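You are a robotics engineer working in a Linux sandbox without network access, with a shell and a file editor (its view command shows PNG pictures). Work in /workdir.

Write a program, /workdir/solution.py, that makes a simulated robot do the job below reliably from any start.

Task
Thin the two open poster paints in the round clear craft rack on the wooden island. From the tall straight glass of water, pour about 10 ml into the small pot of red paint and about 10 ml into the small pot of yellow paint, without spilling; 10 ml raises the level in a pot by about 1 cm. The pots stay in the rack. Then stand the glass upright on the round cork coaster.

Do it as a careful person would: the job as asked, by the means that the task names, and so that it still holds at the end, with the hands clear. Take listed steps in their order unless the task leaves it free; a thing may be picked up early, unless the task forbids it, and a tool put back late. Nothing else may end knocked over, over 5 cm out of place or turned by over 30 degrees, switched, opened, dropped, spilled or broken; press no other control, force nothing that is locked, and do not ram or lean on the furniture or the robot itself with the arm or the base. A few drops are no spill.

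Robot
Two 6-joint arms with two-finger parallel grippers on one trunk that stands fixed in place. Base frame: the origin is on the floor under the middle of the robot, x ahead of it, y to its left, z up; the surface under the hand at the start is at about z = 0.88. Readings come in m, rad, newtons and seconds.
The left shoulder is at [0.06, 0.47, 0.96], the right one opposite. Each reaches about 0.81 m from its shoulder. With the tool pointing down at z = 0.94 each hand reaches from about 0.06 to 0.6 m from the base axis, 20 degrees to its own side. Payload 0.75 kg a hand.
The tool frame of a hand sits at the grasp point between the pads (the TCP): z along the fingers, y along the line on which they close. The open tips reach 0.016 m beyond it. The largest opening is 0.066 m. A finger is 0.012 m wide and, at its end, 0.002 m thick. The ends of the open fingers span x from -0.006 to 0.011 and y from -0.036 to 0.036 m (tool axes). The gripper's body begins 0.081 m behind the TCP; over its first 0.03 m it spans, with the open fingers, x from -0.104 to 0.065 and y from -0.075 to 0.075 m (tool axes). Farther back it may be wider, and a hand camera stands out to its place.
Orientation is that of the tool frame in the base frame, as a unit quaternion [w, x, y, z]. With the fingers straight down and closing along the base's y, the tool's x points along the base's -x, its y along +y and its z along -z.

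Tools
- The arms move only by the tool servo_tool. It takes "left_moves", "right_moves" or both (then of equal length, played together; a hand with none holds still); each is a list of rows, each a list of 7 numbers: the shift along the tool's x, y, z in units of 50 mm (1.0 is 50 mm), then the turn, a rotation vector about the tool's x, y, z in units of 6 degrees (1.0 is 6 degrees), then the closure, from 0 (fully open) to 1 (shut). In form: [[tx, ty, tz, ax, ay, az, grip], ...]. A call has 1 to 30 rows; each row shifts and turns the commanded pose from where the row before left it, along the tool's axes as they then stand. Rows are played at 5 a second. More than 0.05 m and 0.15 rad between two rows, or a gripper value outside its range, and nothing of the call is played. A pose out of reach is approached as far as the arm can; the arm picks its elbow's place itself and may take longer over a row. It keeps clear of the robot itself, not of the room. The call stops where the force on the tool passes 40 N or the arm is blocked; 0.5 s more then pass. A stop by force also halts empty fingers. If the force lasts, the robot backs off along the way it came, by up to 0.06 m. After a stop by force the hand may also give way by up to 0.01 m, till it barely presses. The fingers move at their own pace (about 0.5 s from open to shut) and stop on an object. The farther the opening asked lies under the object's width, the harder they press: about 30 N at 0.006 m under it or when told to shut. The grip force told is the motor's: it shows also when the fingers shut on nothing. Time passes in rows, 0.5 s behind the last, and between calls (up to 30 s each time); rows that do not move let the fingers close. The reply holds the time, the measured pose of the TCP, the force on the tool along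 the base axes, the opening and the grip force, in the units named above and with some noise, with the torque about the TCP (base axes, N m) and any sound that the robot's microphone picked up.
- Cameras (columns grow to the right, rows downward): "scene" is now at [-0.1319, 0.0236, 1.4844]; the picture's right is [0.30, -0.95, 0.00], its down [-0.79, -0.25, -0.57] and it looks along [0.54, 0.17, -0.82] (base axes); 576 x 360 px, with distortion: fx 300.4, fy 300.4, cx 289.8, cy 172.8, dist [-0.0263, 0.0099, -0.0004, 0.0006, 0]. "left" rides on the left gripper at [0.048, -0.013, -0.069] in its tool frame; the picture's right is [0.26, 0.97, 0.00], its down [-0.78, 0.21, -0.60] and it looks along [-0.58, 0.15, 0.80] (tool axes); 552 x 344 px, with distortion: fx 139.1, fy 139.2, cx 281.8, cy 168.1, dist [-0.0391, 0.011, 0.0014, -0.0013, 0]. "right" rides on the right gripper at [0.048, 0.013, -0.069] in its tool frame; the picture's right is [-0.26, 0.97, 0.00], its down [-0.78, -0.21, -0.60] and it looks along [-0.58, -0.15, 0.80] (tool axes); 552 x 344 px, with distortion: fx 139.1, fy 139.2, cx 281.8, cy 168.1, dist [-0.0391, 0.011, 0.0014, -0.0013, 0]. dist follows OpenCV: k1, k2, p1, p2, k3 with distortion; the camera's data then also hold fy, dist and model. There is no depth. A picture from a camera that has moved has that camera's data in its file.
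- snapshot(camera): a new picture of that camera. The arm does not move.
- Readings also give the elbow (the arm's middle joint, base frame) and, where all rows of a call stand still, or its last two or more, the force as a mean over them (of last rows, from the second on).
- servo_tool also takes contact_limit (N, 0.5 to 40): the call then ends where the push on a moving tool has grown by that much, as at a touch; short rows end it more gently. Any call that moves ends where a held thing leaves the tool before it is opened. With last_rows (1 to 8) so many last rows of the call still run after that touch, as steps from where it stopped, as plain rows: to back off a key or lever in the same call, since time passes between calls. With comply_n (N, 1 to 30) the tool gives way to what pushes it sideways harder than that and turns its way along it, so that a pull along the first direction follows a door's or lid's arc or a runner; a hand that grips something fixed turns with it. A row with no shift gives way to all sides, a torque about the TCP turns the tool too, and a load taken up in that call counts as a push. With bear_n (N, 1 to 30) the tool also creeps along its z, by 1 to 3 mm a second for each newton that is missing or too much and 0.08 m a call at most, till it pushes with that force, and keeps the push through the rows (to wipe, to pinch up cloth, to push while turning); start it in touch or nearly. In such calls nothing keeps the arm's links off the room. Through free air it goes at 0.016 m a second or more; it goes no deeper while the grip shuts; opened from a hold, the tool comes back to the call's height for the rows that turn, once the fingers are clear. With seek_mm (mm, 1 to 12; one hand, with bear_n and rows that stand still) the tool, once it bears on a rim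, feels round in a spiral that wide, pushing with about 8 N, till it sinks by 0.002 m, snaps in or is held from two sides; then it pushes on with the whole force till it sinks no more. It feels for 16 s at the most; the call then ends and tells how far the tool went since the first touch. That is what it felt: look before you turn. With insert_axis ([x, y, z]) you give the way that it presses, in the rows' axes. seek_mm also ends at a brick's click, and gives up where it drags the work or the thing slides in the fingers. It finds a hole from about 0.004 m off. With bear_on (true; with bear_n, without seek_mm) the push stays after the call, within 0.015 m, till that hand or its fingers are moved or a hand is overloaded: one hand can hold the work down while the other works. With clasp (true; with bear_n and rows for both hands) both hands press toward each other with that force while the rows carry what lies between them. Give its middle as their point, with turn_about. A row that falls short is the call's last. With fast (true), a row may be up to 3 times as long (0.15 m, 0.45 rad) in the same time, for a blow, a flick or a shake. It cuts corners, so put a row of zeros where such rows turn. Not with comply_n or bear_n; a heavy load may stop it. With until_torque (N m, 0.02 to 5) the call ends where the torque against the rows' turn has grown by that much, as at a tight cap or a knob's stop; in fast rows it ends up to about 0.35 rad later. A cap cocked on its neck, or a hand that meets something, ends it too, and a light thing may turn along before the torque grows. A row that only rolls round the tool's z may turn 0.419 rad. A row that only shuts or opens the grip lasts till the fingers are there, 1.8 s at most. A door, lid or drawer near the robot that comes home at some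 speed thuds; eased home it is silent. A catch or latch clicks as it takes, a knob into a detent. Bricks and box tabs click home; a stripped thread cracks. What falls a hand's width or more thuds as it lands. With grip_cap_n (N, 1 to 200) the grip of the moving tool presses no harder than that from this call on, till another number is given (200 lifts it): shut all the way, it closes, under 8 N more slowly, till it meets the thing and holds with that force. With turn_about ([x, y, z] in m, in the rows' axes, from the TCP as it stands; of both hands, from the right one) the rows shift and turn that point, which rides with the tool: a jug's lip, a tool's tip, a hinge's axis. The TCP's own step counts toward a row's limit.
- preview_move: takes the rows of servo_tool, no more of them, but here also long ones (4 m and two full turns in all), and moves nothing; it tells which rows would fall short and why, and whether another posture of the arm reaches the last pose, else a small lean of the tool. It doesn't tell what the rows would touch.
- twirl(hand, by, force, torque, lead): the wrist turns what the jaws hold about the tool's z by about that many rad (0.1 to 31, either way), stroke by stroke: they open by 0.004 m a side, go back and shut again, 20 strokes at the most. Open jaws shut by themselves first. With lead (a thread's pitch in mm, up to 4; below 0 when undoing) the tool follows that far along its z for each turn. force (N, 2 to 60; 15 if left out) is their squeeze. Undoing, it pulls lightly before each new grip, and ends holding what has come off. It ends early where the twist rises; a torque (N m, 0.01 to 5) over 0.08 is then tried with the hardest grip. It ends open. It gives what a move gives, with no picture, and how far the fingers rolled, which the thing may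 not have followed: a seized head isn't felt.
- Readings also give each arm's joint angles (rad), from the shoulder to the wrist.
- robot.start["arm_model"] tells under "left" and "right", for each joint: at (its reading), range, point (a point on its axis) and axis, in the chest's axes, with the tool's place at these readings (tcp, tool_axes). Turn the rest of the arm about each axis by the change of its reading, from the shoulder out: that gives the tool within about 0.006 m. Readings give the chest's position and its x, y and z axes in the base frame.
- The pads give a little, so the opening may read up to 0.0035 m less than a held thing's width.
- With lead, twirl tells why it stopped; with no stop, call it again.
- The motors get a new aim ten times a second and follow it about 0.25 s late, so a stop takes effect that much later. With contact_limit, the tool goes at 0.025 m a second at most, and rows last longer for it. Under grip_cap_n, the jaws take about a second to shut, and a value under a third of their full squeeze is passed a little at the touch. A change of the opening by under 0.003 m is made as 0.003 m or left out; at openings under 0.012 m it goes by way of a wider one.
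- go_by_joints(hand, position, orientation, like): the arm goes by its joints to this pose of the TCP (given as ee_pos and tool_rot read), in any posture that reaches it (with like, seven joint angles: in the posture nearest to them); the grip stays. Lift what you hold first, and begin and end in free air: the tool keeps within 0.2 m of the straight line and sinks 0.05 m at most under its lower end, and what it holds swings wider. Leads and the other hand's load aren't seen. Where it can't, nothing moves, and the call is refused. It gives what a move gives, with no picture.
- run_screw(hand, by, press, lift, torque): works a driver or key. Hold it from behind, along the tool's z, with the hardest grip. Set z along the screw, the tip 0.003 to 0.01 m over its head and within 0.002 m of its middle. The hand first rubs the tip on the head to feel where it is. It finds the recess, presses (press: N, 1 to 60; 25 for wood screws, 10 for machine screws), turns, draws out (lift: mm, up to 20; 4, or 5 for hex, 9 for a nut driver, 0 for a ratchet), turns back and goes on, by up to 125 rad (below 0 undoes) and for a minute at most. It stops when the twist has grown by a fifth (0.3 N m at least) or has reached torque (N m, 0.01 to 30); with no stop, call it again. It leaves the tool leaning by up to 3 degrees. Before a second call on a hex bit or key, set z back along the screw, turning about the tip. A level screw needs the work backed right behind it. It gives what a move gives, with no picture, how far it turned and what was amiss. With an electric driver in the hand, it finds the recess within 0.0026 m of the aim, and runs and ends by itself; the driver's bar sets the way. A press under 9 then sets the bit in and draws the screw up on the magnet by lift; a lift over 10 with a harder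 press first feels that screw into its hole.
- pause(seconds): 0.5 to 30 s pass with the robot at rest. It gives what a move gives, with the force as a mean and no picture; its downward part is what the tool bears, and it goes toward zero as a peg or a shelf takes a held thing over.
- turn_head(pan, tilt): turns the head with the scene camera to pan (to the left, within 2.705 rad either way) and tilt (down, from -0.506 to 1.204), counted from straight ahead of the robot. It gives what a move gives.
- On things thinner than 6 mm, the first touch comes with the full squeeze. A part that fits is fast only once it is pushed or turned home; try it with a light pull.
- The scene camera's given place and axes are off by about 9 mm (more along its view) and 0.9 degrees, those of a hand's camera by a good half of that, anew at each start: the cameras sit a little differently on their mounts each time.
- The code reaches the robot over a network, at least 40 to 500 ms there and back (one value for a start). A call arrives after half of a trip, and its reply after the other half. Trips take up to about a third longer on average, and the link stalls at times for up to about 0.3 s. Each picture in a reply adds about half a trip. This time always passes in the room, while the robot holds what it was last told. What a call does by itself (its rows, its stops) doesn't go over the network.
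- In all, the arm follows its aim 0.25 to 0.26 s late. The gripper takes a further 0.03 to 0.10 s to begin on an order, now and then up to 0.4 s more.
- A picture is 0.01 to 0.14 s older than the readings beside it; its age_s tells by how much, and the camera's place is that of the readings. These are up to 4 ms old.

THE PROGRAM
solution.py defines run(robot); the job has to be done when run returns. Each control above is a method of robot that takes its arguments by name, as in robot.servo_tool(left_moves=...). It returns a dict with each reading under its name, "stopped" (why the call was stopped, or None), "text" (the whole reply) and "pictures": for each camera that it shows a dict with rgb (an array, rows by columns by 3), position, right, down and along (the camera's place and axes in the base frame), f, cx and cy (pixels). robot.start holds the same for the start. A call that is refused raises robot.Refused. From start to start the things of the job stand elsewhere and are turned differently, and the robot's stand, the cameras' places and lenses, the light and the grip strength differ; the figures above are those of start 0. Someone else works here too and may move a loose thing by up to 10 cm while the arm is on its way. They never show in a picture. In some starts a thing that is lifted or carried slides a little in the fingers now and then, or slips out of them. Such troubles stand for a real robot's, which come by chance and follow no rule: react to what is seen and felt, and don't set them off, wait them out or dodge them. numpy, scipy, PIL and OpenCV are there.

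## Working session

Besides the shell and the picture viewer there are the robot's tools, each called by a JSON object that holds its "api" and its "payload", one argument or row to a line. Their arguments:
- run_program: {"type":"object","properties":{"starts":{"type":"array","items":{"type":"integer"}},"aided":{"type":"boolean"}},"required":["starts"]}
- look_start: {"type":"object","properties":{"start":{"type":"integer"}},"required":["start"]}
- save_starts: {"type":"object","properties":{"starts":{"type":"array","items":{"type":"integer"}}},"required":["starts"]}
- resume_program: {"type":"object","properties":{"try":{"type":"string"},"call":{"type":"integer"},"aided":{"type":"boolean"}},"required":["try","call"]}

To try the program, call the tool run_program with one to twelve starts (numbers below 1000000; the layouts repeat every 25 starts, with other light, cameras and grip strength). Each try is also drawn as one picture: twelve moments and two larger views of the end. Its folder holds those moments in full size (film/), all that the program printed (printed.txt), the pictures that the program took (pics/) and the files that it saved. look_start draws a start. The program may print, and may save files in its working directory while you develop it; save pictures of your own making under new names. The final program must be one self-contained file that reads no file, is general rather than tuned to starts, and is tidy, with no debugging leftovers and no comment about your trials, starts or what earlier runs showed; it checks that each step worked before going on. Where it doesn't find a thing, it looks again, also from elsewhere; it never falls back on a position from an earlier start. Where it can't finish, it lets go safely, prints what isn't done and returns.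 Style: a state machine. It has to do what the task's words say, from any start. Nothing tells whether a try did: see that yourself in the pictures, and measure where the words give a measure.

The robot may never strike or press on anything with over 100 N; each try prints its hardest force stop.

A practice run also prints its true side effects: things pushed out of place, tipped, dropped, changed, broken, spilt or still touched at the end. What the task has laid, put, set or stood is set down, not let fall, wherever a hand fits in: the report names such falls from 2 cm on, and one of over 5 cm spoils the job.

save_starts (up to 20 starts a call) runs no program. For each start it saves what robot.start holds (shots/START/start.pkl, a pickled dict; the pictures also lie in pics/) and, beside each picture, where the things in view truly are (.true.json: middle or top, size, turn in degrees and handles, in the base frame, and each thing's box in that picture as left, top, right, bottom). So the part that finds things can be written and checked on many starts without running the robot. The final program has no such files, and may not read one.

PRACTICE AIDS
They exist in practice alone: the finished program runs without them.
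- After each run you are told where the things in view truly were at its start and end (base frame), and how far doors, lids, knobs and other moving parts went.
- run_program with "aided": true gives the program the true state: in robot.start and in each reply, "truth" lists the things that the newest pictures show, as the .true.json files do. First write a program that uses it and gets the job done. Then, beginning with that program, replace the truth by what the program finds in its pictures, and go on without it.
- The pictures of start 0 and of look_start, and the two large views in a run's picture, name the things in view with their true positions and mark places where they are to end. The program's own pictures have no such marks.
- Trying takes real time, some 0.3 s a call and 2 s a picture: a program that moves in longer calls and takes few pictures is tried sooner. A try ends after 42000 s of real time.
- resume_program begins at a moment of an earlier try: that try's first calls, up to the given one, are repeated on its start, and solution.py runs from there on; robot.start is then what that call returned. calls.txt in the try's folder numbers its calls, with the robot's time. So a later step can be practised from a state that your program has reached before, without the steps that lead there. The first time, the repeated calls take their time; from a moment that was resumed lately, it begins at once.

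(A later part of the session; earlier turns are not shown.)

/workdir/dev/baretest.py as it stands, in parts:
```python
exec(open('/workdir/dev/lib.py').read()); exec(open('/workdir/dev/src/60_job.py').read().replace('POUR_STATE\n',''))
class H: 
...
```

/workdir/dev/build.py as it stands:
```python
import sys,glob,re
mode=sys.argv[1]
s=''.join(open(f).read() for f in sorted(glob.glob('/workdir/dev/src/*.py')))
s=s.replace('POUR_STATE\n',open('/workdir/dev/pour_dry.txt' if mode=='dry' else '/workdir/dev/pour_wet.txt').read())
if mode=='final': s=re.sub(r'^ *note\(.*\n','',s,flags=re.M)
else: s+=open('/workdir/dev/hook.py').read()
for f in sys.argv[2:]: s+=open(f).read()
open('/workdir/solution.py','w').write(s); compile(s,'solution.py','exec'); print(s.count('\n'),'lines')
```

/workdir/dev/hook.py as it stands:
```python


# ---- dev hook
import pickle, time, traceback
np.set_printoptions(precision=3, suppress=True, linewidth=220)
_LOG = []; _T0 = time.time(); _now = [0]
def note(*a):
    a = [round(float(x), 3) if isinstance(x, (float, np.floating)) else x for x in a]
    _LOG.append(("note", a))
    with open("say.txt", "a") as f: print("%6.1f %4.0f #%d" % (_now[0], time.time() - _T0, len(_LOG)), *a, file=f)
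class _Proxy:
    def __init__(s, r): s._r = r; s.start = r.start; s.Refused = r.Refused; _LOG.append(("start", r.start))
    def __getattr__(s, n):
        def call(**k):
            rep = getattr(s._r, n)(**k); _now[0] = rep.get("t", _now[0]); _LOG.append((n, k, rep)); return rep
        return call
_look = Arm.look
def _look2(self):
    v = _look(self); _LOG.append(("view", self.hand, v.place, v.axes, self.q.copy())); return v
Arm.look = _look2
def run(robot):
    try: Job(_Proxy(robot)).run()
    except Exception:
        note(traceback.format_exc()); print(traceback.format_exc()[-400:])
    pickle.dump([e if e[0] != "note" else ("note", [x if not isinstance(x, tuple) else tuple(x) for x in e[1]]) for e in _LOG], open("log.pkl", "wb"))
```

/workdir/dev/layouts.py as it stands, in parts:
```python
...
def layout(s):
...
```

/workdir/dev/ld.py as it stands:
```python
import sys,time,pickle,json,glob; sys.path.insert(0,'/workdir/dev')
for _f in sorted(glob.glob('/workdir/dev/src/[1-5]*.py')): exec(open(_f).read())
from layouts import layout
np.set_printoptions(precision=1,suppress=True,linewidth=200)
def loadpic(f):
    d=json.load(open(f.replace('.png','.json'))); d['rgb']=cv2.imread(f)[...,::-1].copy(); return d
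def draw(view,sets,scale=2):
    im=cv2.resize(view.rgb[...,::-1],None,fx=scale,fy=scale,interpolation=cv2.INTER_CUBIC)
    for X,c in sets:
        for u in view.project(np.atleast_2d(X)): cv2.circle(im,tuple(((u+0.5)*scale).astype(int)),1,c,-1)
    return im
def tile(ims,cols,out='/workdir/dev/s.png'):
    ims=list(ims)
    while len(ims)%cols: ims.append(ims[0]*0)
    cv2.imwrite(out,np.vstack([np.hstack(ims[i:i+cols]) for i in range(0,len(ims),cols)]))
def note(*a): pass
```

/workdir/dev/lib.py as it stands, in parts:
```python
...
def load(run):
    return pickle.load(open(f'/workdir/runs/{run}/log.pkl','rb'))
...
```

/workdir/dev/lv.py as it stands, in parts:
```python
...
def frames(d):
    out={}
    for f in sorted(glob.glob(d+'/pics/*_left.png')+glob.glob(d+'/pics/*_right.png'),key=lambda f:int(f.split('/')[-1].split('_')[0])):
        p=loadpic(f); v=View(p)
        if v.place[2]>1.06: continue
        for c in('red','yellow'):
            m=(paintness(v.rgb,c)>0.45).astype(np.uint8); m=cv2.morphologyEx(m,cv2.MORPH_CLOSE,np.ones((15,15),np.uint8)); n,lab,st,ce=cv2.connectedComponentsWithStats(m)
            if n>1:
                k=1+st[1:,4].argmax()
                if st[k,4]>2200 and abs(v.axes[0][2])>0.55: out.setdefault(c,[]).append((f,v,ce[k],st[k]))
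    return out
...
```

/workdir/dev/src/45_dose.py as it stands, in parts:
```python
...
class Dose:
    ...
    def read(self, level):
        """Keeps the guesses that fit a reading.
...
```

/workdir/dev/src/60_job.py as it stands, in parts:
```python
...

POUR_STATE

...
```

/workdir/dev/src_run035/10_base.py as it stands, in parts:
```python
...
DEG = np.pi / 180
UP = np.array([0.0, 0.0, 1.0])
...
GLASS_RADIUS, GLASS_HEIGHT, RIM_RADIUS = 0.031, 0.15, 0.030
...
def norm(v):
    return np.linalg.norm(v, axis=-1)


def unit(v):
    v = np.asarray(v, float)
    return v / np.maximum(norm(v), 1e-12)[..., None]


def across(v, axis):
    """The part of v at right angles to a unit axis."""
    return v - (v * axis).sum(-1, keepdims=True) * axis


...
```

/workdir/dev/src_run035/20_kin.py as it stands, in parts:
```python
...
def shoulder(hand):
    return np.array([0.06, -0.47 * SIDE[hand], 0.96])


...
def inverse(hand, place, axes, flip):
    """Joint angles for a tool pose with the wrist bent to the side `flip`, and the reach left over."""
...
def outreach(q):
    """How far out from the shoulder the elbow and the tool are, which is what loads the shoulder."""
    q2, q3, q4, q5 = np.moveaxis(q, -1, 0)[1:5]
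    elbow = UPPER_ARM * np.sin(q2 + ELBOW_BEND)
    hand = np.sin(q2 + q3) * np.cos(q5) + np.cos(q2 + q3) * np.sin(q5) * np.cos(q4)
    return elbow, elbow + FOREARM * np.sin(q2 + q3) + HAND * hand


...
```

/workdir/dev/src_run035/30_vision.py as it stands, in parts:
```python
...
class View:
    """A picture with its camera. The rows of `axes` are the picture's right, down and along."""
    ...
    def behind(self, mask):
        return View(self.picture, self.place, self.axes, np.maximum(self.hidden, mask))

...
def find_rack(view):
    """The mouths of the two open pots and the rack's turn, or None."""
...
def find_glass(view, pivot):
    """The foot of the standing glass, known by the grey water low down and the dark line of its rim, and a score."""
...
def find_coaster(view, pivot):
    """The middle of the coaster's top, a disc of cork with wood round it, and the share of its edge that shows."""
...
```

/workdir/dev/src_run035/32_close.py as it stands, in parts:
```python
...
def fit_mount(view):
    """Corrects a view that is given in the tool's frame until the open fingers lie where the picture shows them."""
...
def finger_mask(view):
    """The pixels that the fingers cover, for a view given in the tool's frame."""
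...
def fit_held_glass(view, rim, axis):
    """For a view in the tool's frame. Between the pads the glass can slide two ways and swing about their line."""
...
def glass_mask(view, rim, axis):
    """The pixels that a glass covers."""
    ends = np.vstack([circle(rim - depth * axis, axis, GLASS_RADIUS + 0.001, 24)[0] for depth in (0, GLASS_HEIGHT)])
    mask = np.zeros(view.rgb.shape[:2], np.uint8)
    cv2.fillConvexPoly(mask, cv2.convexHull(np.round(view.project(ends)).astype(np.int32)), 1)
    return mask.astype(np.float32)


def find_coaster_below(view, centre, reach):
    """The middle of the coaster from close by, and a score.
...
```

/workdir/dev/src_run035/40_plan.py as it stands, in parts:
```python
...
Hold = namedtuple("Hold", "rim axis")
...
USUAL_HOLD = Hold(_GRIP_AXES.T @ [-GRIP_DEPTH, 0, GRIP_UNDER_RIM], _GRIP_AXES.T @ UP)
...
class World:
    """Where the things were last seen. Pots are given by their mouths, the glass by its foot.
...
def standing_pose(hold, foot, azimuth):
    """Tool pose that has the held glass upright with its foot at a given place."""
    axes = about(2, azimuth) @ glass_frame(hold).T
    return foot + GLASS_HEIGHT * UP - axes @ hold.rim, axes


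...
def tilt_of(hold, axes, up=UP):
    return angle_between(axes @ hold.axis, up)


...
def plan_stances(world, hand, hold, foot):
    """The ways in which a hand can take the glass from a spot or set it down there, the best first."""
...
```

```bash
cd /workdir/dev; cat > w216.py <<'EOF'
exec(open('/workdir/dev/ld.py').read())
np.set_printoptions(precision=3, suppress=True)
R='/workdir/runs/035_start216/pics/'
def cam(n):
    d=json.load(open(R+n+'.json')); return np.array(d['position']), np.column_stack([d['right'],d['down'],d['along']])
mp=np.array([0.048,0.013,-0.069]); mA=np.column_stack([[-0.26,0.97,0],[-0.78,-0.21,-0.6],[-0.58,-0.15,0.8]])
u,_,vt=np.linalg.svd(mA); mA=u@vt
def tool(n):
    p,A=cam(n); T=A@mA.T; u,_,vt=np.linalg.svd(T); T=u@vt; return p-T@mp,T
import os
for f in sorted(os.listdir(R)):
    if f.endswith('right.json') and int(f[:3])>165:
        p,T=tool(f[:-5]); print(f[:3],p,[inverse('right',p,T,fl)[0] for fl in (1,-1)], round(tilt_of(USUAL_HOLD,T)/DEG))
print(layout(16))
for n in ('005','063','166'):
    v=View(loadpic(R+n+'_scene.png')); r=find_rack(v); w=World(*r); print(n,w.pots,find_glass(v,w.pivot),find_coaster(v,w.pivot))
EOF
python w216.py
```

```text
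169 [ 0.375 -0.135  1.14 ] [array([0.486, 0.202, 1.269, 0.846, 1.546, 1.721]), array([ 0.486,  0.202,  1.269, -2.296, -1.546, -1.421])] 29
173 [ 0.35  -0.074  1.023] [array([0.532, 0.402, 1.684, 1.427, 1.388, 1.069]), array([ 0.532,  0.402,  1.684, -1.715, -1.388, -2.073])] 1
175 [ 0.351 -0.063  1.019] [array([0.544, 0.454, 1.682, 1.526, 1.417, 1.023]), array([ 0.544,  0.454,  1.682, -1.616, -1.417, -2.119])] 5
177 [ 0.346 -0.051  1.013] [array([0.575, 0.467, 1.68 , 1.544, 1.386, 0.999]), array([ 0.575,  0.467,  1.68 , -1.598, -1.386, -2.143])] 5
179 [ 0.341 -0.04   1.004] [array([0.601, 0.488, 1.673, 1.553, 1.359, 0.982]), array([ 0.601,  0.488,  1.673, -1.589, -1.359, -2.159])] 4
183 [ 0.333 -0.021  0.995] [array([0.645, 0.524, 1.663, 1.603, 1.336, 0.949]), array([ 0.645,  0.524,  1.663, -1.538, -1.336, -2.193])] 6
185 [ 0.333 -0.021  0.995] [array([0.647, 0.525, 1.663, 1.607, 1.336, 0.949]), array([ 0.647,  0.525,  1.663, -1.535, -1.336, -2.193])] 6
187 [ 0.329 -0.023  1.008] [array([0.648, 0.489, 1.66 , 1.574, 1.334, 1.018]), array([ 0.648,  0.489,  1.66 , -1.567, -1.334, -2.124])] 5
189 [ 0.328 -0.023  1.082] [array([0.649, 0.376, 1.569, 1.521, 1.34 , 1.23 ]), array([ 0.649,  0.376,  1.569, -1.621, -1.34 , -1.911])] 5
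192 [ 0.355 -0.075  1.107] [array([0.555, 0.139, 1.776, 1.501, 1.131, 2.263]), array([ 0.555,  0.139,  1.776, -1.641, -1.131, -0.878])] 55
194 [ 0.392 -0.05   1.052] [array([0.547, 0.386, 1.603, 1.498, 1.205, 2.336]), array([ 0.547,  0.386,  1.603, -1.644, -1.205, -0.806])] 64
196 [ 0.399 -0.037  1.011] [array([0.563, 0.489, 1.595, 1.557, 1.192, 2.22 ]), array([ 0.563,  0.489,  1.595, -1.585, -1.192, -0.921])] 63
198 [ 0.397 -0.036  0.992] [array([0.564, 0.526, 1.618, 1.597, 1.204, 2.142]), array([ 0.564,  0.526,  1.618, -1.545, -1.204, -1.   ])] 63
201 [ 0.396 -0.038  0.98 ] [array([0.56 , 0.552, 1.632, 1.623, 1.226, 2.092]), array([ 0.56 ,  0.552,  1.632, -1.519, -1.226, -1.05 ])] 63
205 [ 0.396 -0.038  0.979] [array([0.56 , 0.553, 1.634, 1.623, 1.222, 2.141]), array([ 0.56 ,  0.553,  1.634, -1.518, -1.222, -1.001])] 66
207 [ 0.396 -0.038  0.98 ] [array([0.561, 0.552, 1.633, 1.622, 1.225, 2.15 ]), array([ 0.561,  0.552,  1.633, -1.52 , -1.225, -0.992])] 66
209 [ 0.396 -0.038  0.98 ] [array([0.56 , 0.552, 1.633, 1.622, 1.225, 2.157]), array([ 0.56 ,  0.552,  1.633, -1.52 , -1.225, -0.985])] 67
211 [ 0.396 -0.038  0.98 ] [array([0.561, 0.551, 1.634, 1.623, 1.224, 2.15 ]), array([ 0.561,  0.551,  1.634, -1.519, -1.224, -0.992])] 66
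213 [ 0.396 -0.038  0.981] [array([0.561, 0.551, 1.632, 1.621, 1.224, 2.156]), array([ 0.561,  0.551,  1.632, -1.52 , -1.224, -0.985])] 67
215 [ 0.396 -0.038  0.981] [array([0.56 , 0.551, 1.633, 1.621, 1.224, 2.159]), array([ 0.56 ,  0.551,  1.633, -1.521, -1.224, -0.982])] 67
218 [ 0.396 -0.038  0.981] [array([0.561, 0.55 , 1.633, 1.621, 1.223, 2.159]), array([ 0.561,  0.55 ,  1.633, -1.52 , -1.223, -0.983])] 67
220 [ 0.396 -0.038  0.981] [array([0.56 , 0.55 , 1.633, 1.622, 1.224, 2.162]), array([ 0.56 ,  0.55 ,  1.633, -1.519, -1.224, -0.98 ])] 67
222 [ 0.395 -0.038  0.981] [array([0.56 , 0.549, 1.633, 1.619, 1.224, 2.159]), array([ 0.56 ,  0.549,  1.633, -1.523, -1.224, -0.983])] 67
224 [ 0.396 -0.038  0.981] [array([0.56 , 0.549, 1.632, 1.621, 1.224, 2.159]), array([ 0.56 ,  0.549,  1.632, -1.52 , -1.224, -0.982])] 67
226 [ 0.396 -0.038  0.981] [array([0.56 , 0.549, 1.632, 1.621, 1.223, 2.163]), array([ 0.56 ,  0.549,  1.632, -1.521, -1.223, -0.978])] 67
229 [ 0.396 -0.038  0.982] [array([0.56 , 0.549, 1.633, 1.622, 1.223, 2.159]), array([ 0.56 ,  0.549,  1.633, -1.519, -1.223, -0.983])] 67
231 [ 0.396 -0.038  0.982] [array([0.56 , 0.549, 1.633, 1.622, 1.224, 2.159]), array([ 0.56 ,  0.549,  1.633, -1.519, -1.224, -0.983])] 67
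233 [ 0.396 -0.038  0.982] [array([0.56 , 0.548, 1.633, 1.621, 1.224, 2.161]), array([ 0.56 ,  0.548,  1.633, -1.521, -1.224, -0.981])] 67
241 [ 0.682 -0.265  1.103] [array([0.134, 0.492, 1.25 , 1.442, 0.65 , 1.617]), array([ 0.134,  0.492,  1.25 , -1.699, -0.65 , -1.525])] 3
243 [ 0.714 -0.234  1.104] [array([0.187, 0.636, 0.999, 1.29 , 0.614, 1.816]), array([ 0.187,  0.636,  0.999, -1.851, -0.614, -1.325])] 3
244 [ 0.714 -0.234  1.104] [array([0.187, 0.637, 0.998, 1.291, 0.614, 1.816]), array([ 0.187,  0.637,  0.998, -1.851, -0.614, -1.326])] 3
245 [ 0.714 -0.234  1.105] [array([0.187, 0.637, 0.997, 1.291, 0.614, 1.816]), array([ 0.187,  0.637,  0.997, -1.851, -0.614, -1.326])] 3
246 [ 0.714 -0.234  1.105] [array([0.187, 0.638, 0.996, 1.29 , 0.614, 1.816]), array([ 0.187,  0.638,  0.996, -1.852, -0.614, -1.325])] 3
247 [ 0.714 -0.234  1.105] [array([0.187, 0.638, 0.996, 1.291, 0.614, 1.816]), array([ 0.187,  0.638,  0.996, -1.851, -0.614, -1.326])] 3
248 [ 0.714 -0.233  1.105] [array([0.188, 0.637, 0.996, 1.291, 0.613, 1.816]), array([ 0.188,  0.637,  0.996, -1.851, -0.613, -1.326])] 3
249 [ 0.714 -0.233  1.105] [array([0.188, 0.637, 0.996, 1.291, 0.613, 1.816]), array([ 0.188,  0.637,  0.996, -1.851, -0.613, -1.326])] 3
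250 [ 0.714 -0.233  1.105] [array([0.188, 0.637, 0.996, 1.291, 0.613, 1.815]), array([ 0.188,  0.637,  0.996, -1.851, -0.613, -1.326])] 3
251 [ 0.714 -0.233  1.105] [array([0.188, 0.638, 0.995, 1.291, 0.613, 1.815]), array([ 0.188,  0.638,  0.995, -1.851, -0.613, -1.326])] 3
252 [ 0.714 -0.233  1.105] [array([0.188, 0.638, 0.995, 1.29 , 0.613, 1.816]), array([ 0.188,  0.638,  0.995, -1.851, -0.613, -1.326])] 3
253 [ 0.714 -0.233  1.105] [array([0.188, 0.639, 0.994, 1.29 , 0.613, 1.816]), array([ 0.188,  0.639,  0.994, -1.851, -0.613, -1.326])] 3
254 [ 0.714 -0.233  1.105] [array([0.188, 0.639, 0.994, 1.29 , 0.613, 1.816]), array([ 0.188,  0.639,  0.994, -1.851, -0.613, -1.326])] 3
255 [ 0.714 -0.233  1.105] [array([0.189, 0.639, 0.994, 1.29 , 0.613, 1.816]), array([ 0.189,  0.639,  0.994, -1.851, -0.613, -1.326])] 3
256 [ 0.714 -0.233  1.105] [array([0.188, 0.639, 0.993, 1.29 , 0.613, 1.816]), array([ 0.188,  0.639,  0.993, -1.851, -0.613, -1.326])] 3
257 [ 0.714 -0.233  1.105] [array([0.188, 0.639, 0.994, 1.291, 0.613, 1.814]), array([ 0.188,  0.639,  0.994, -1.85 , -0.613, -1.328])] 3
258 [ 0.715 -0.233  1.105] [array([0.188, 0.639, 0.993, 1.291, 0.613, 1.814]), array([ 0.188,  0.639,  0.993, -1.851, -0.613, -1.327])] 3
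259 [ 0.715 -0.233  1.105] [array([0.188, 0.64 , 0.993, 1.291, 0.613, 1.814]), array([ 0.188,  0.64 ,  0.993, -1.85 , -0.613, -1.327])] 3
260 [ 0.715 -0.233  1.105] [array([0.188, 0.64 , 0.993, 1.291, 0.613, 1.814]), array([ 0.188,  0.64 ,  0.993, -1.85 , -0.613, -1.328])] 3
262 [ 0.715 -0.233  1.105] [array([0.188, 0.64 , 0.992, 1.291, 0.613, 1.814]), array([ 0.188,  0.64 ,  0.992, -1.85 , -0.613, -1.328])] 3
266 [ 0.336 -0.022  1.097] [array([0.696, 0.198, 1.689, 1.452, 0.998, 1.346]), array([ 0.696,  0.198,  1.689, -1.69 , -0.998, -1.796])] 3
267 [ 0.336 -0.022  1.096] [array([0.696, 0.198, 1.69 , 1.452, 0.998, 1.346]), array([ 0.696,  0.198,  1.69 , -1.69 , -0.998, -1.796])] 3
278 [ 0.337 -0.03   0.997] [array([0.668, 0.377, 1.897, 1.804, 1.106, 0.849]), array([ 0.668,  0.377,  1.897, -1.337, -1.106, -2.293])] 4
280 [ 0.335 -0.031  0.995] [array([0.669, 0.377, 1.904, 1.805, 1.107, 0.844]), array([ 0.669,  0.377,  1.904, -1.336, -1.107, -2.297])] 4
282 [ 0.335 -0.033  0.994] [array([0.665, 0.373, 1.91 , 1.799, 1.109, 0.854]), array([ 0.665,  0.373,  1.91 , -1.342, -1.109, -2.288])] 4
284 [ 0.337 -0.04   0.998] [array([0.646, 0.361, 1.917, 1.784, 1.125, 0.86 ]), array([ 0.646,  0.361,  1.917, -1.358, -1.125, -2.281])] 4
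286 [ 0.338 -0.05   1.002] [array([0.625, 0.338, 1.936, 1.768, 1.138, 0.868]), array([ 0.625,  0.338,  1.936, -1.373, -1.138, -2.273])] 4
289 [ 0.346 -0.1    1.024] [array([0.502, 0.241, 1.999, 1.668, 1.228, 0.922]), array([ 0.502,  0.241,  1.999, -1.474, -1.228, -2.219])] 4
{'yellow': array([ 0.447, -0.03 ,  0.92 ]), 'red': array([0.432, 0.108, 0.92 ]), 'glass': array([ 0.36 , -0.232,  0.955]), 'coaster': array([ 0.714, -0.278,  0.883]), 'loose': [array([0.35 , 0.31 , 0.886]), array([0.35 , 0.25 , 0.886])], 'all': [{'name': 'tall glass', 'centre': [0.36, -0.232, 0.955], 'size': [0.064, 0.062, 0.15], 'yaw': -8.0, 'tilt': 0, 'foot_top_z': [0.88, 1.03], 'box': [319, 180, 350, 240]}, {'name': 'poster paint pot', 'centre': [0.432, 0.108, 0.92], 'size': [0.041, 0.041, 0.047], 'yaw': -90.0, 'tilt': 0, 'foot_top_z': [0.897, 0.944], 'box': [185, 210, 204, 233]}, {'name': 'poster paint pot', 'centre': [0.447, -0.03, 0.92], 'size': [0.041, 0.041, 0.047], 'yaw': -90.0, 'tilt': 0, 'foot_top_z': [0.897, 0.944], 'box': [239, 198, 256, 220]}, {'name': 'coaster', 'centre': [0.714, -0.278, 0.883], 'size': [0.1, 0.1, 0.006], 'yaw': -136.0, 'tilt': 0, 'foot_top_z': [0.88, 0.886], 'box': [298, 144, 326, 159]}, {'name': 'art brush', 'centre': [0.519, -0.067, 0.967], 'size': [0.01, 0.01, 0.146], 'yaw': -90.0, 'tilt': 18, 'foot_top_z': [0.896, 1.038], 'box': [251, 154, 265, 195]}, {'name': 'paint pot lid', 'centre': [0.423, 0.013, 0.951], 'size': [0.039, 0.039, 0.013], 'yaw': -90.0, 'tilt': 0, 'foot_top_z': [0.944, 0.957], 'box': [223, 202, 239, 217]}, {'name': 'paint pot lid', 'centre': [0.35, 0.31, 0.886], 'size': [0.039, 0.039, 0.013], 'yaw': -90.0, 'tilt': 0, 'foot_top_z': [0.88, 0.893], 'box': [98, 261, 118, 279]}, {'name': 'wooden craft stick', 'centre': [0.497, -0.023, 0.983], 'size': [0.018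, 0.002, 0.175], 'yaw': -90.0, 'tilt': 14, 'foot_top_z': [0.895, 1.07], 'box': [234, 151, 249, 203]}, {'name': 'wooden craft stick', 'centre': [0.508, -0.024, 0.983], 'size': [0.018, 0.002, 0.175], 'yaw': -90.0, 'tilt': 11, 'foot_top_z': [0.896, 1.071], 'box': [237, 149, 248, 199]}, {'name': 'wooden craft stick', 'centre': [0.519, -0.025, 0.984], 'size': [0.018, 0.002, 0.175], 'yaw': -90.0, 'tilt': 9, 'foot_top_z': [0.896, 1.071], 'box': [237, 146, 247, 195]}, {'name': 'wooden craft stick', 'centre': [0.53, -0.025, 0.984], 'size': [0.018, 0.002, 0.175], 'yaw': -90.0, 'tilt': 7, 'foot_top_z': [0.896, 1.072], 'box': [238, 144, 245, 193]}, {'name': 'poster paint pot', 'centre': [0.423, 0.013, 0.92], 'size': [0.041, 0.041, 0.047], 'yaw': -90.0, 'tilt': 0, 'foot_top_z': [0.897, 0.944], 'box': [224, 211, 242, 229]}, {'name': 'paint pot lid', 'centre': [0.465, 0.03, 0.951], 'size': [0.039, 0.039, 0.013], 'yaw': -90.0, 'tilt': 0, 'foot_top_z': [0.944, 0.957], 'box': [215, 192, 231, 206]}, {'name': 'paint pot lid', 'centre': [0.416, 0.06, 0.951], 'size': [0.039, 0.039, 0.013], 'yaw': -90.0, 'tilt': 0, 'foot_top_z': [0.944, 0.957], 'box': [203, 207, 220, 222]}, {'name': 'paint pot lid', 'centre': [0.35, 0.25, 0.886], 'size': [0.039, 0.039, 0.013], 'yaw': -90.0, 'tilt': 0, 'foot_top_z': [0.88, 0.893], 'box': [126, 257, 145, 275]}, {'name': 'poster paint pot', 'centre': [0.465, 0.03, 0.92], 'size': [0.041, 0.041, 0.047], 'yaw': -90.0, 'tilt': 0, 'foot_top_z': [0.897, 0.944], 'box': [216, 200, 232, 218]}, {'name': 'tall glass', 'centre': [0.36, -0.232, 0.955], 'size': [0.064, 0.062, 0.15], 'yaw': -8.0, 'tilt': 0, 'foot_top_z': [0.88, 1.03], 'box': [252, 117, 291, 177]}, {'name': 'poster paint pot', 'centre': [0.432, 0.108, 0.92], 'size': [0.041, 0.041, 0.047], 'yaw': -90.0, 'tilt': 0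, 'foot_top_z': [0.897, 0.944], 'box': [417, 113, 446, 138]}, {'name': 'poster paint pot', 'centre': [0.447, -0.03, 0.92], 'size': [0.041, 0.041, 0.047], 'yaw': -90.0, 'tilt': 0, 'foot_top_z': [0.897, 0.944]}, {'name': 'coaster', 'centre': [0.714, -0.278, 0.883], 'size': [0.1, 0.1, 0.006], 'yaw': -136.0, 'tilt': 0, 'foot_top_z': [0.88, 0.886], 'box': [279, 206, 303, 223]}, {'name': 'art brush', 'centre': [0.519, -0.067, 0.967], 'size': [0.01, 0.01, 0.146], 'yaw': -90.0, 'tilt': 18, 'foot_top_z': [0.896, 1.038], 'box': [355, 196, 360, 208]}, {'name': 'paint pot lid', 'centre': [0.423, 0.013, 0.951], 'size': [0.039, 0.039, 0.013], 'yaw': -90.0, 'tilt': 0, 'foot_top_z': [0.944, 0.957], 'box': [381, 128, 404, 142]}, {'name': 'paint pot lid', 'centre': [0.35, 0.31, 0.886], 'size': [0.039, 0.039, 0.013], 'yaw': -90.0, 'tilt': 0, 'foot_top_z': [0.88, 0.893], 'box': [539, 11, 615, 56]}, {'name': 'wooden craft stick', 'centre': [0.497, -0.023, 0.983], 'size': [0.018, 0.002, 0.175], 'yaw': -90.0, 'tilt': 14, 'foot_top_z': [0.895, 1.07]}, {'name': 'wooden craft stick', 'centre': [0.508, -0.024, 0.983], 'size': [0.018, 0.002, 0.175], 'yaw': -90.0, 'tilt': 11, 'foot_top_z': [0.896, 1.071]}, {'name': 'wooden craft stick', 'centre': [0.519, -0.025, 0.984], 'size': [0.018, 0.002, 0.175], 'yaw': -90.0, 'tilt': 9, 'foot_top_z': [0.896, 1.071]}, {'name': 'wooden craft stick', 'centre': [0.53, -0.025, 0.984], 'size': [0.018, 0.002, 0.175], 'yaw': -90.0, 'tilt': 7, 'foot_top_z': [0.896, 1.072]}, {'name': 'poster paint pot', 'centre': [0.423, 0.013, 0.92], 'size': [0.041, 0.041, 0.047], 'yaw': -90.0, 'tilt': 0, 'foot_top_z': [0.897, 0.944], 'box': [369, 121, 397, 139]}, {'name': 'paint pot lid', 'centre': [0.465, 0.03, 0.951], 'size': [0.039, 0.039, 0.013], 'yaw': -90.0, 'tilt': 0, 'foot_top_z':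 [0.944, 0.957]}, {'name': 'paint pot lid', 'centre': [0.416, 0.06, 0.951], 'size': [0.039, 0.039, 0.013], 'yaw': -90.0, 'tilt': 0, 'foot_top_z': [0.944, 0.957], 'box': [404, 119, 430, 140]}, {'name': 'paint pot lid', 'centre': [0.35, 0.25, 0.886], 'size': [0.039, 0.039, 0.013], 'yaw': -90.0, 'tilt': 0, 'foot_top_z': [0.88, 0.893], 'box': [492, 38, 541, 71]}, {'name': 'poster paint pot', 'centre': [0.465, 0.03, 0.92], 'size': [0.041, 0.041, 0.047], 'yaw': -90.0, 'tilt': 0, 'foot_top_z': [0.897, 0.944]}, {'name': 'tall glass', 'centre': [0.36, -0.232, 0.955], 'size': [0.064, 0.062, 0.15], 'yaw': -8.0, 'tilt': 0, 'foot_top_z': [0.88, 1.03], 'box': [-103, 4, -89, 22]}, {'name': 'poster paint pot', 'centre': [0.432, 0.108, 0.92], 'size': [0.041, 0.041, 0.047], 'yaw': -90.0, 'tilt': 0, 'foot_top_z': [0.897, 0.944], 'box': [107, 103, 145, 126]}, {'name': 'poster paint pot', 'centre': [0.447, -0.03, 0.92], 'size': [0.041, 0.041, 0.047], 'yaw': -90.0, 'tilt': 0, 'foot_top_z': [0.897, 0.944], 'box': [32, 93, 79, 116]}, {'name': 'coaster', 'centre': [0.714, -0.278, 0.883], 'size': [0.1, 0.1, 0.006], 'yaw': -136.0, 'tilt': 0, 'foot_top_z': [0.88, 0.886]}, {'name': 'art brush', 'centre': [0.519, -0.067, 0.967], 'size': [0.01, 0.01, 0.146], 'yaw': -90.0, 'tilt': 18, 'foot_top_z': [0.896, 1.038]}, {'name': 'paint pot lid', 'centre': [0.423, 0.013, 0.951], 'size': [0.039, 0.039, 0.013], 'yaw': -90.0, 'tilt': 0, 'foot_top_z': [0.944, 0.957], 'box': [36, 88, 75, 111]}, {'name': 'paint pot lid', 'centre': [0.35, 0.31, 0.886], 'size': [0.039, 0.039, 0.013], 'yaw': -90.0, 'tilt': 0, 'foot_top_z': [0.88, 0.893], 'box': [209, 88, 228, 108]}, {'name': 'wooden craft stick', 'centre': [0.497, -0.023, 0.983], 'size': [0.018, 0.002, 0.175], 'yaw': -90.0, 'tilt': 14, 'foot_top_z': [0.895, 1.07], 'box':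 [64, 128, 80, 131]}, {'name': 'wooden craft stick', 'centre': [0.508, -0.024, 0.983], 'size': [0.018, 0.002, 0.175], 'yaw': -90.0, 'tilt': 11, 'foot_top_z': [0.896, 1.071], 'box': [74, 129, 103, 134]}, {'name': 'wooden craft stick', 'centre': [0.519, -0.025, 0.984], 'size': [0.018, 0.002, 0.175], 'yaw': -90.0, 'tilt': 9, 'foot_top_z': [0.896, 1.071], 'box': [86, 130, 104, 136]}, {'name': 'wooden craft stick', 'centre': [0.53, -0.025, 0.984], 'size': [0.018, 0.002, 0.175], 'yaw': -90.0, 'tilt': 7, 'foot_top_z': [0.896, 1.072]}, {'name': 'poster paint pot', 'centre': [0.423, 0.013, 0.92], 'size': [0.041, 0.041, 0.047], 'yaw': -90.0, 'tilt': 0, 'foot_top_z': [0.897, 0.944], 'box': [52, 86, 91, 111]}, {'name': 'paint pot lid', 'centre': [0.465, 0.03, 0.951], 'size': [0.039, 0.039, 0.013], 'yaw': -90.0, 'tilt': 0, 'foot_top_z': [0.944, 0.957], 'box': [66, 112, 96, 132]}, {'name': 'paint pot lid', 'centre': [0.416, 0.06, 0.951], 'size': [0.039, 0.039, 0.013], 'yaw': -90.0, 'tilt': 0, 'foot_top_z': [0.944, 0.957], 'box': [67, 92, 100, 114]}, {'name': 'paint pot lid', 'centre': [0.35, 0.25, 0.886], 'size': [0.039, 0.039, 0.013], 'yaw': -90.0, 'tilt': 0, 'foot_top_z': [0.88, 0.893], 'box': [182, 81, 202, 102]}, {'name': 'poster paint pot', 'centre': [0.465, 0.03, 0.92], 'size': [0.041, 0.041, 0.047], 'yaw': -90.0, 'tilt': 0, 'foot_top_z': [0.897, 0.944], 'box': [77, 111, 116, 130]}]}
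005 {'red': array([0.426, 0.12 , 0.944]), 'yellow': array([ 0.435, -0.015,  0.944])} (array([ 0.348, -0.215,  0.88 ]), np.float32(1.1436133)) (array([ 0.691, -0.258,  0.886]), np.float32(0.81668955))
063 {'red': array([0.426, 0.12 , 0.944]), 'yellow': array([ 0.435, -0.015,  0.944])} (array([ 0.324, -0.115,  0.88 ]), np.float32(1.176873)) (array([ 0.691, -0.258,  0.886]), np.float32(0.81812733))
166 {'red': array([0.429, 0.121, 0.944]), 'yellow': array([ 0.436, -0.017,  0.944])} (array([ 0.331, -0.004,  0.88 ]), np.float32(0.86438674)) (array([ 0.691, -0.258,  0.886]), np.float32(0.80521816))
```

```bash
cd /workdir/dev; cat > w216b.py <<'EOF'
src=open('w216.py').read().split("import os")[0]; exec(src)
exec(open('/workdir/dev/src/60_job.py').read().replace('POUR_STATE',''))
v=View(loadpic(R+'166_scene.png')); w=World(*find_rack(v)); w.coaster=find_coaster(v,w.pivot)[0]
mount=None
p0=loadpic(R+'000_right.png')
for n in ('241','243'):
    p,T=tool(n+'_right'); view=View(loadpic(R+n+'_right.png'))
    mview=View(view.picture,(view.place-p)@T,view.axes@T)
    rim,axis,sc=fit_held_glass(mview,USUAL_HOLD.rim,USUAL_HOLD.axis); hold=Hold(rim,axis)
    vv=view.behind(glass_mask(view,p+T@rim,T@axis))
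    spot,score=find_coaster_below(vv,np.array([0.69,-0.275,0.886]),0.13)
    print(n,hold,sc,spot,score,norm((spot-shoulder('right'))[:2]))
    for short in (0,0.012,0.024,0.036,0.05):
        s=spot+short*unit(across(shoulder('right')-spot,UP))
        st=plan_stances(w,'right',hold,s)
        out=[]
        if st:
            b=st[0]; pl,ax=standing_pose(hold,spot,b.azimuth)
            for dz in (0,0.05):
                q,sp=inverse('right',pl+dz*UP,ax,b.flip); out.append((q,round(float(sp),3),round(float(outreach(q)[1]),3)))
            print(short,len(st),b.azimuth/DEG,out)
        else: print(short,0)
EOF
python w216b.py
```

```text
Traceback (most recent call last):
  File "/workdir/dev/w216b.py", line 10, in <module>
    vv=view.behind(glass_mask(view,p+T@rim,T@axis))
  File "<string>", line 34, in behind
TypeError: '>=' not supported between instances of 'NoneType' and 'float'
```

```bash
cd /workdir/dev; sed -i 's/view=View(loadpic(R+n+._right.png.))/view=View(loadpic(R+n+"_right.png")); view=View(view.picture,view.place,view.axes,finger_mask(View(view.picture,(view.place-p)@T,view.axes@T)))/' w216b.py; python w216b.py
```

```text
241 Hold(rim=array([ 0.033, -0.002, -0.008]), axis=array([ 0.987, -0.011, -0.163])) 0.5414370049829147 [ 0.71  -0.28   0.886] 0.5386738318990992 0.677030372287684
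0 20 -14.999999999999998 [(array([ 0.477,  0.715,  1.242,  1.387, -0.743,  1.977]), 0.081, 0.665), (array([ 0.477,  0.654,  1.178,  1.525, -0.728,  1.791]), 0.072, 0.665)]
0.012 24 -14.999999999999998 [(array([ 0.477,  0.715,  1.242, -1.755,  0.743, -1.165]), 0.081, 0.665), (array([ 0.477,  0.654,  1.178, -1.617,  0.728, -1.35 ]), 0.072, 0.665)]
0.024 30 40.0 [(array([0.126, 0.669, 1.326, 1.919, 0.604, 1.062]), 0.094, 0.672), (array([0.126, 0.604, 1.266, 1.736, 0.572, 1.282]), 0.085, 0.672)]
0.036 34 -29.999999999999996 [(array([ 0.537,  0.872,  0.944,  1.618, -1.039,  1.772]), 0.042, 0.655), (array([ 0.537,  0.827,  0.86 ,  1.693, -1.05 ,  1.623]), 0.033, 0.655)]
0.05 36 -29.999999999999996 [(array([ 0.537,  0.872,  0.944, -1.523,  1.039, -1.37 ]), 0.042, 0.655), (array([ 0.537,  0.827,  0.86 , -1.449,  1.05 , -1.519]), 0.033, 0.655)]
243 Hold(rim=array([ 0.033, -0.003, -0.008]), axis=array([ 0.986, -0.015, -0.168])) 0.5532216069899893 [ 0.71  -0.282  0.886] 0.7141941972908079 0.6765029563867405
0 20 -20.0 [(array([ 0.496,  0.752,  1.169, -1.66 ,  0.833, -1.236]), 0.07, 0.661), (array([ 0.496,  0.694,  1.101, -1.546,  0.829, -1.405]), 0.061, 0.661)]
0.012 24 -25.0 [(array([ 0.516,  0.803,  1.072, -1.584,  0.932, -1.301]), 0.057, 0.657), (array([ 0.516,  0.75 ,  0.998, -1.491,  0.937, -1.458]), 0.048, 0.657)]
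0.024 28 -29.999999999999996 [(array([ 0.533,  0.864,  0.955, -1.52 ,  1.034, -1.366]), 0.043, 0.654), (array([ 0.533,  0.819,  0.872, -1.444,  1.045, -1.515]), 0.034, 0.654)]
0.036 34 -25.0 [(array([ 0.516,  0.803,  1.072, -1.584,  0.932, -1.301]), 0.057, 0.657), (array([ 0.516,  0.75 ,  0.998, -1.491,  0.937, -1.458]), 0.048, 0.657)]
0.05 36 45.0 [(array([0.094, 0.701, 1.263, 1.784, 0.699, 1.172]), 0.084, 0.668), (array([0.094, 0.639, 1.2  , 1.633, 0.681, 1.368]), 0.075, 0.668)]
```

```bash
cd /workdir/dev; cat > w216b.py <<'EOF'
src=open('w216.py').read().split("import os")[0]; exec(src)
exec(open('/workdir/dev/src/60_job.py').read().replace('POUR_STATE',''))
v=View(loadpic(R+'166_scene.png')); w=World(*find_rack(v)); w.coaster=find_coaster(v,w.pivot)[0]
def nominal(n):
    p,T=tool(n+'_right'); view=View(loadpic(R+n+'_right.png')); return p,T,View(view.picture,(view.place-p)@T,view.axes@T)
mount=fit_mount(nominal('008')[2]); fingers=finger_mask(mount); print(mount.place)
for n in ('241','243'):
    p,T,nv=nominal(n)
    view=View(nv.picture,p+T@mount.place,mount.axes@T.T,fingers)
    rim,axis,sc=fit_held_glass(View(nv.picture,mount.place,mount.axes),USUAL_HOLD.rim,USUAL_HOLD.axis); hold=Hold(rim,axis)
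    vv=view.behind(glass_mask(view,p+T@rim,T@axis))
    for z in (0.886,0.876,0.866,0.856):
        spot,score=find_coaster_below(vv,np.array([0.68,-0.267,z]),0.13)
        print(n,z,spot,round(score,2),round(norm((spot-shoulder('right'))[:2]),3),[len(plan_stances(w,'right',hold,spot+short*unit(across(shoulder('right')-spot,UP)))) for short in (0,0.012,0.024,0.036,0.05)])
    print(hold, p+T@(rim-GLASS_HEIGHT*axis))
EOF
python w216b.py; sed -n '/def find_coaster_below/,/^def /p' src/3*.py
```

```text
[ 0.047  0.016 -0.074]
241 0.886 [ 0.725 -0.264  0.886] 0.5 0.696 [0, 20, 24, 26, 30]
241 0.876 [ 0.727 -0.264  0.876] 0.44 0.698 [0, 16, 24, 26, 30]
241 0.866 [ 0.728 -0.263  0.866] 0.39 0.699 [0, 14, 24, 28, 32]
241 0.856 [ 0.728 -0.262  0.856] 0.45 0.7 [0, 12, 24, 28, 32]
Hold(rim=array([ 0.037, -0.002, -0.013]), axis=array([ 0.967, -0.01 , -0.253])) [ 0.679 -0.26   0.992]
243 0.886 [ 0.727 -0.266  0.886] 0.72 0.697 [0, 18, 22, 26, 30]
243 0.876 [ 0.726 -0.266  0.876] 0.67 0.696 [0, 20, 24, 28, 30]
243 0.866 [ 0.726 -0.268  0.866] 0.64 0.695 [2, 22, 22, 26, 30]
243 0.856 [ 0.726 -0.267  0.856] 0.57 0.696 [2, 20, 24, 26, 32]
Hold(rim=array([ 0.037, -0.002, -0.012]), axis=array([ 0.965, -0.012, -0.261])) [ 0.712 -0.227  0.994]
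def find_coaster_below(view, centre, reach):
    """The middle of the coaster from close by, and a score.

    It is found by the cork's speckles, which stand out against the wood's streaks, and then placed by its edge.
    """
    colours = np.log(smooth(view.rgb, 0.6) + 20)
    gy, gx = np.gradient(smooth(np.log(view.rgb.sum(2) + 40.0), 0.6))
    xx, xy, yy = (smooth(product, 1.4) for product in (gx * gx, gx * gy, gy * gy))
    speckle = 0.5 * np.log(np.maximum(xx + yy - np.hypot(xx - yy, 2 * xy), 1e-8))
    brown = (np.abs(paleness(view, centre) - 0.3) < 0.55).astype(np.float32)
    edges, (edge, tangents) = Edges(view), circle(np.zeros(3), UP, COASTER_RADIUS, 36)
    arcs = ring(COASTER_RADIUS, 96).reshape(16, 6, 3)

    def corkness(spots):
        middle, inner, on, outer = (spots[:, None] + share * edge for share in (0.65, 0.88, 1.0, 1.2))
        step = np.minimum(view.read(speckle, middle), view.read(speckle, inner)) - view.read(speckle, outer)
        fits = view.read(brown, inner) * (np.tanh(step / 0.7) + 0.5 * edges.agreement(on, tangents, 1.2))
        seen = view.shows(inner) & view.shows(outer)
        return (fits * seen).sum(1) / (seen.sum(1) + 12)

    def contrast(spots):
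        inner, outer = (view.read(colours, spots[:, None, None] + share * arcs).mean(2) for share in (0.968, 1.032))
        return np.tanh(norm(inner - outer) / 0.25).sum(1)

    spot, score = best_spot(corkness, centre, reach, 0.005)
    arcs = arcs[(view.shows(spot + 0.84 * arcs) & view.shows(spot + 1.16 * arcs)).all(1)]
    return (best_spot(contrast, spot, 0.018, 0.002)[0] if len(arcs) > 2 else spot), score


def table_margin(view, spot):
```

```bash
cd /workdir/dev; python build.py final; python lint.py; wc -l ../solution.py; grep -n "note(" ../solution.py | head
```

```text
1741 lines
unused run
attr __doc__
attr __doc__
attr __doc__
attr __doc__
Counter()
[]
1741 ../solution.py
```

{"api": "run_program", "payload": {
  "starts": [216,212]
}}

```text
start 216: the program ran to its end; ended at 404 s after 225 calls; force stops 0; side effects: none; picture: runs/037_start216/film.png
truly, at the start (base frame, m): tall glass middle [0.36, -0.232, 0.955], turned -8.0 degrees; poster paint pot middle [0.432, 0.108, 0.92], turned -90.0 degrees; poster paint pot middle [0.447, -0.03, 0.92], turned -90.0 degrees; coaster middle [0.714, -0.278, 0.883], turned -136.0 degrees; art brush middle [0.519, -0.067, 0.967], turned -90.0 degrees; paint pot lid middle [0.423, 0.013, 0.951], turned -90.0 degrees; wooden craft stick middle [0.497, -0.023, 0.983], turned -90.0 degrees; wooden craft stick middle [0.508, -0.024, 0.983], turned -90.0 degrees; paint pot lid middle [0.35, 0.31, 0.886], turned -90.0 degrees; wooden craft stick middle [0.519, -0.025, 0.984], turned -90.0 degrees; wooden craft stick middle [0.53, -0.025, 0.984], turned -90.0 degrees; poster paint pot middle [0.423, 0.013, 0.92], turned -90.0 degrees; paint pot lid middle [0.464, 0.03, 0.951],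 turned -90.0 degrees; paint pot lid middle [0.416, 0.06, 0.951], turned -90.0 degrees; paint pot lid middle [0.35, 0.25, 0.886], turned -90.0 degrees; poster paint pot middle [0.464, 0.03, 0.92], turned -90.0 degrees
truly, at the end (base frame, m): tall glass middle [0.716, -0.279, 0.961], turned -51.0 degrees; poster paint pot middle [0.432, 0.108, 0.92], turned -90.0 degrees; poster paint pot middle [0.447, -0.03, 0.92], turned -90.0 degrees; coaster middle [0.715, -0.278, 0.883], turned -135.0 degrees; paint pot lid middle [0.35, 0.31, 0.886], turned -90.0 degrees; paint pot lid middle [0.35, 0.25, 0.886], turned -90.0 degrees; glue cap middle [0.518, 0.138, 1.029], turned -90.0 degrees
truly, parts that move: craft turntable turns from 0 (shut) to 360 (open) degrees: -0 at the start, -0 to -0 on the way, -0 at the end; foil cutter jaw turns from 0 (shut) to 22 (open) degrees: -0 at the start, -0 to -0 on the way, -0 at the end
The red paint has got about 10.1 ml.
The yellow paint has got about 8.9 ml.
Both paints are thinned; the glass is on the coaster.

start 212: the program ran to its end; ended at 882 s after 466 calls; force stops 0; side effects: none; picture: runs/037_start212/film.png
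truly, at the start (base frame, m): tall glass middle [0.297, -0.317, 0.955], turned -170.0 degrees; poster paint pot middle [0.328, -0.001, 0.92], turned -90.0 degrees; poster paint pot middle [0.343, -0.139, 0.92], turned -90.0 degrees; coaster middle [0.462, -0.392, 0.883], turned -79.0 degrees; paint pot lid middle [0.3, 0.31, 0.886], turned -90.0 degrees; art brush middle [0.415, -0.176, 0.967], turned -90.0 degrees; wooden craft stick middle [0.393, -0.132, 0.983], turned -90.0 degrees; wooden craft stick middle [0.404, -0.133, 0.983], turned -90.0 degrees; wooden craft stick middle [0.415, -0.134, 0.984], turned -90.0 degrees; paint pot lid middle [0.3, 0.25, 0.886], turned -90.0 degrees; wooden craft stick middle [0.426, -0.134, 0.984], turned -90.0 degrees; paint pot lid middle [0.319, -0.096, 0.951], turned -90.0 degrees; green pencil middle [0.46, -0.116, 0.971], turned -90.0 degrees; glue cap middle [0.45, -0.078, 1.023], turned -90.0 degrees; green pencil middle [0.474, -0.121, 0.968], turned -90.0 degrees; paint pot lid middle [0.36, -0.079, 0.951], turned -90.0 degrees
truly, at the end (base frame, m): tall glass middle [0.271, -0.248, 0.955], turned -46.0 degrees; poster paint pot middle [0.328, -0.001, 0.92], turned -90.0 degrees; poster paint pot middle [0.343, -0.139, 0.92], turned -90.0 degrees; coaster middle [0.462, -0.392, 0.883], turned -79.0 degrees; art brush middle [0.415, -0.175, 0.967], turned -90.0 degrees; paint pot lid middle [0.3, 0.31, 0.886], turned -90.0 degrees; wooden craft stick middle [0.404, -0.133, 0.983], turned -90.0 degrees; wooden craft stick middle [0.415, -0.133, 0.984], turned -90.0 degrees; wooden craft stick middle [0.393, -0.131, 0.982], turned -90.0 degrees; wooden craft stick middle [0.426, -0.134, 0.984], turned -90.0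 degrees; paint pot lid middle [0.3, 0.25, 0.886], turned -90.0 degrees
truly, parts that move: craft turntable turns from 0 (shut) to 360 (open) degrees: -0 at the start, -0 to -0 on the way, -0 at the end
The red paint has got about 9.2 ml.
pour: the lip is no longer over the yellow pot
aim: the yellow pot was lost from sight
aim: the yellow pot was lost from sight
aim: the hand's camera does not show the yellow pot
aim: the right hand's grip does not serve for the yellow pot
aim: the yellow pot was lost from sight
aim: the glass slid in the fingers
aim: the glass slid in the fingers
aim: the right hand's grip does not serve for the yellow pot
aim: the left hand's grip does not serve for the yellow pot
stand_aside: the place for the glass is too near the table's edge
aim: the hand's camera does not show the yellow pot
aim: the glass slid in the fingers
aim: the glass slid in the fingers
aim: the glass slid in the fingers
aim: the hand's camera does not show the yellow pot
Not done: the yellow paint has not got its 10 ml; the glass is not on the coaster
```

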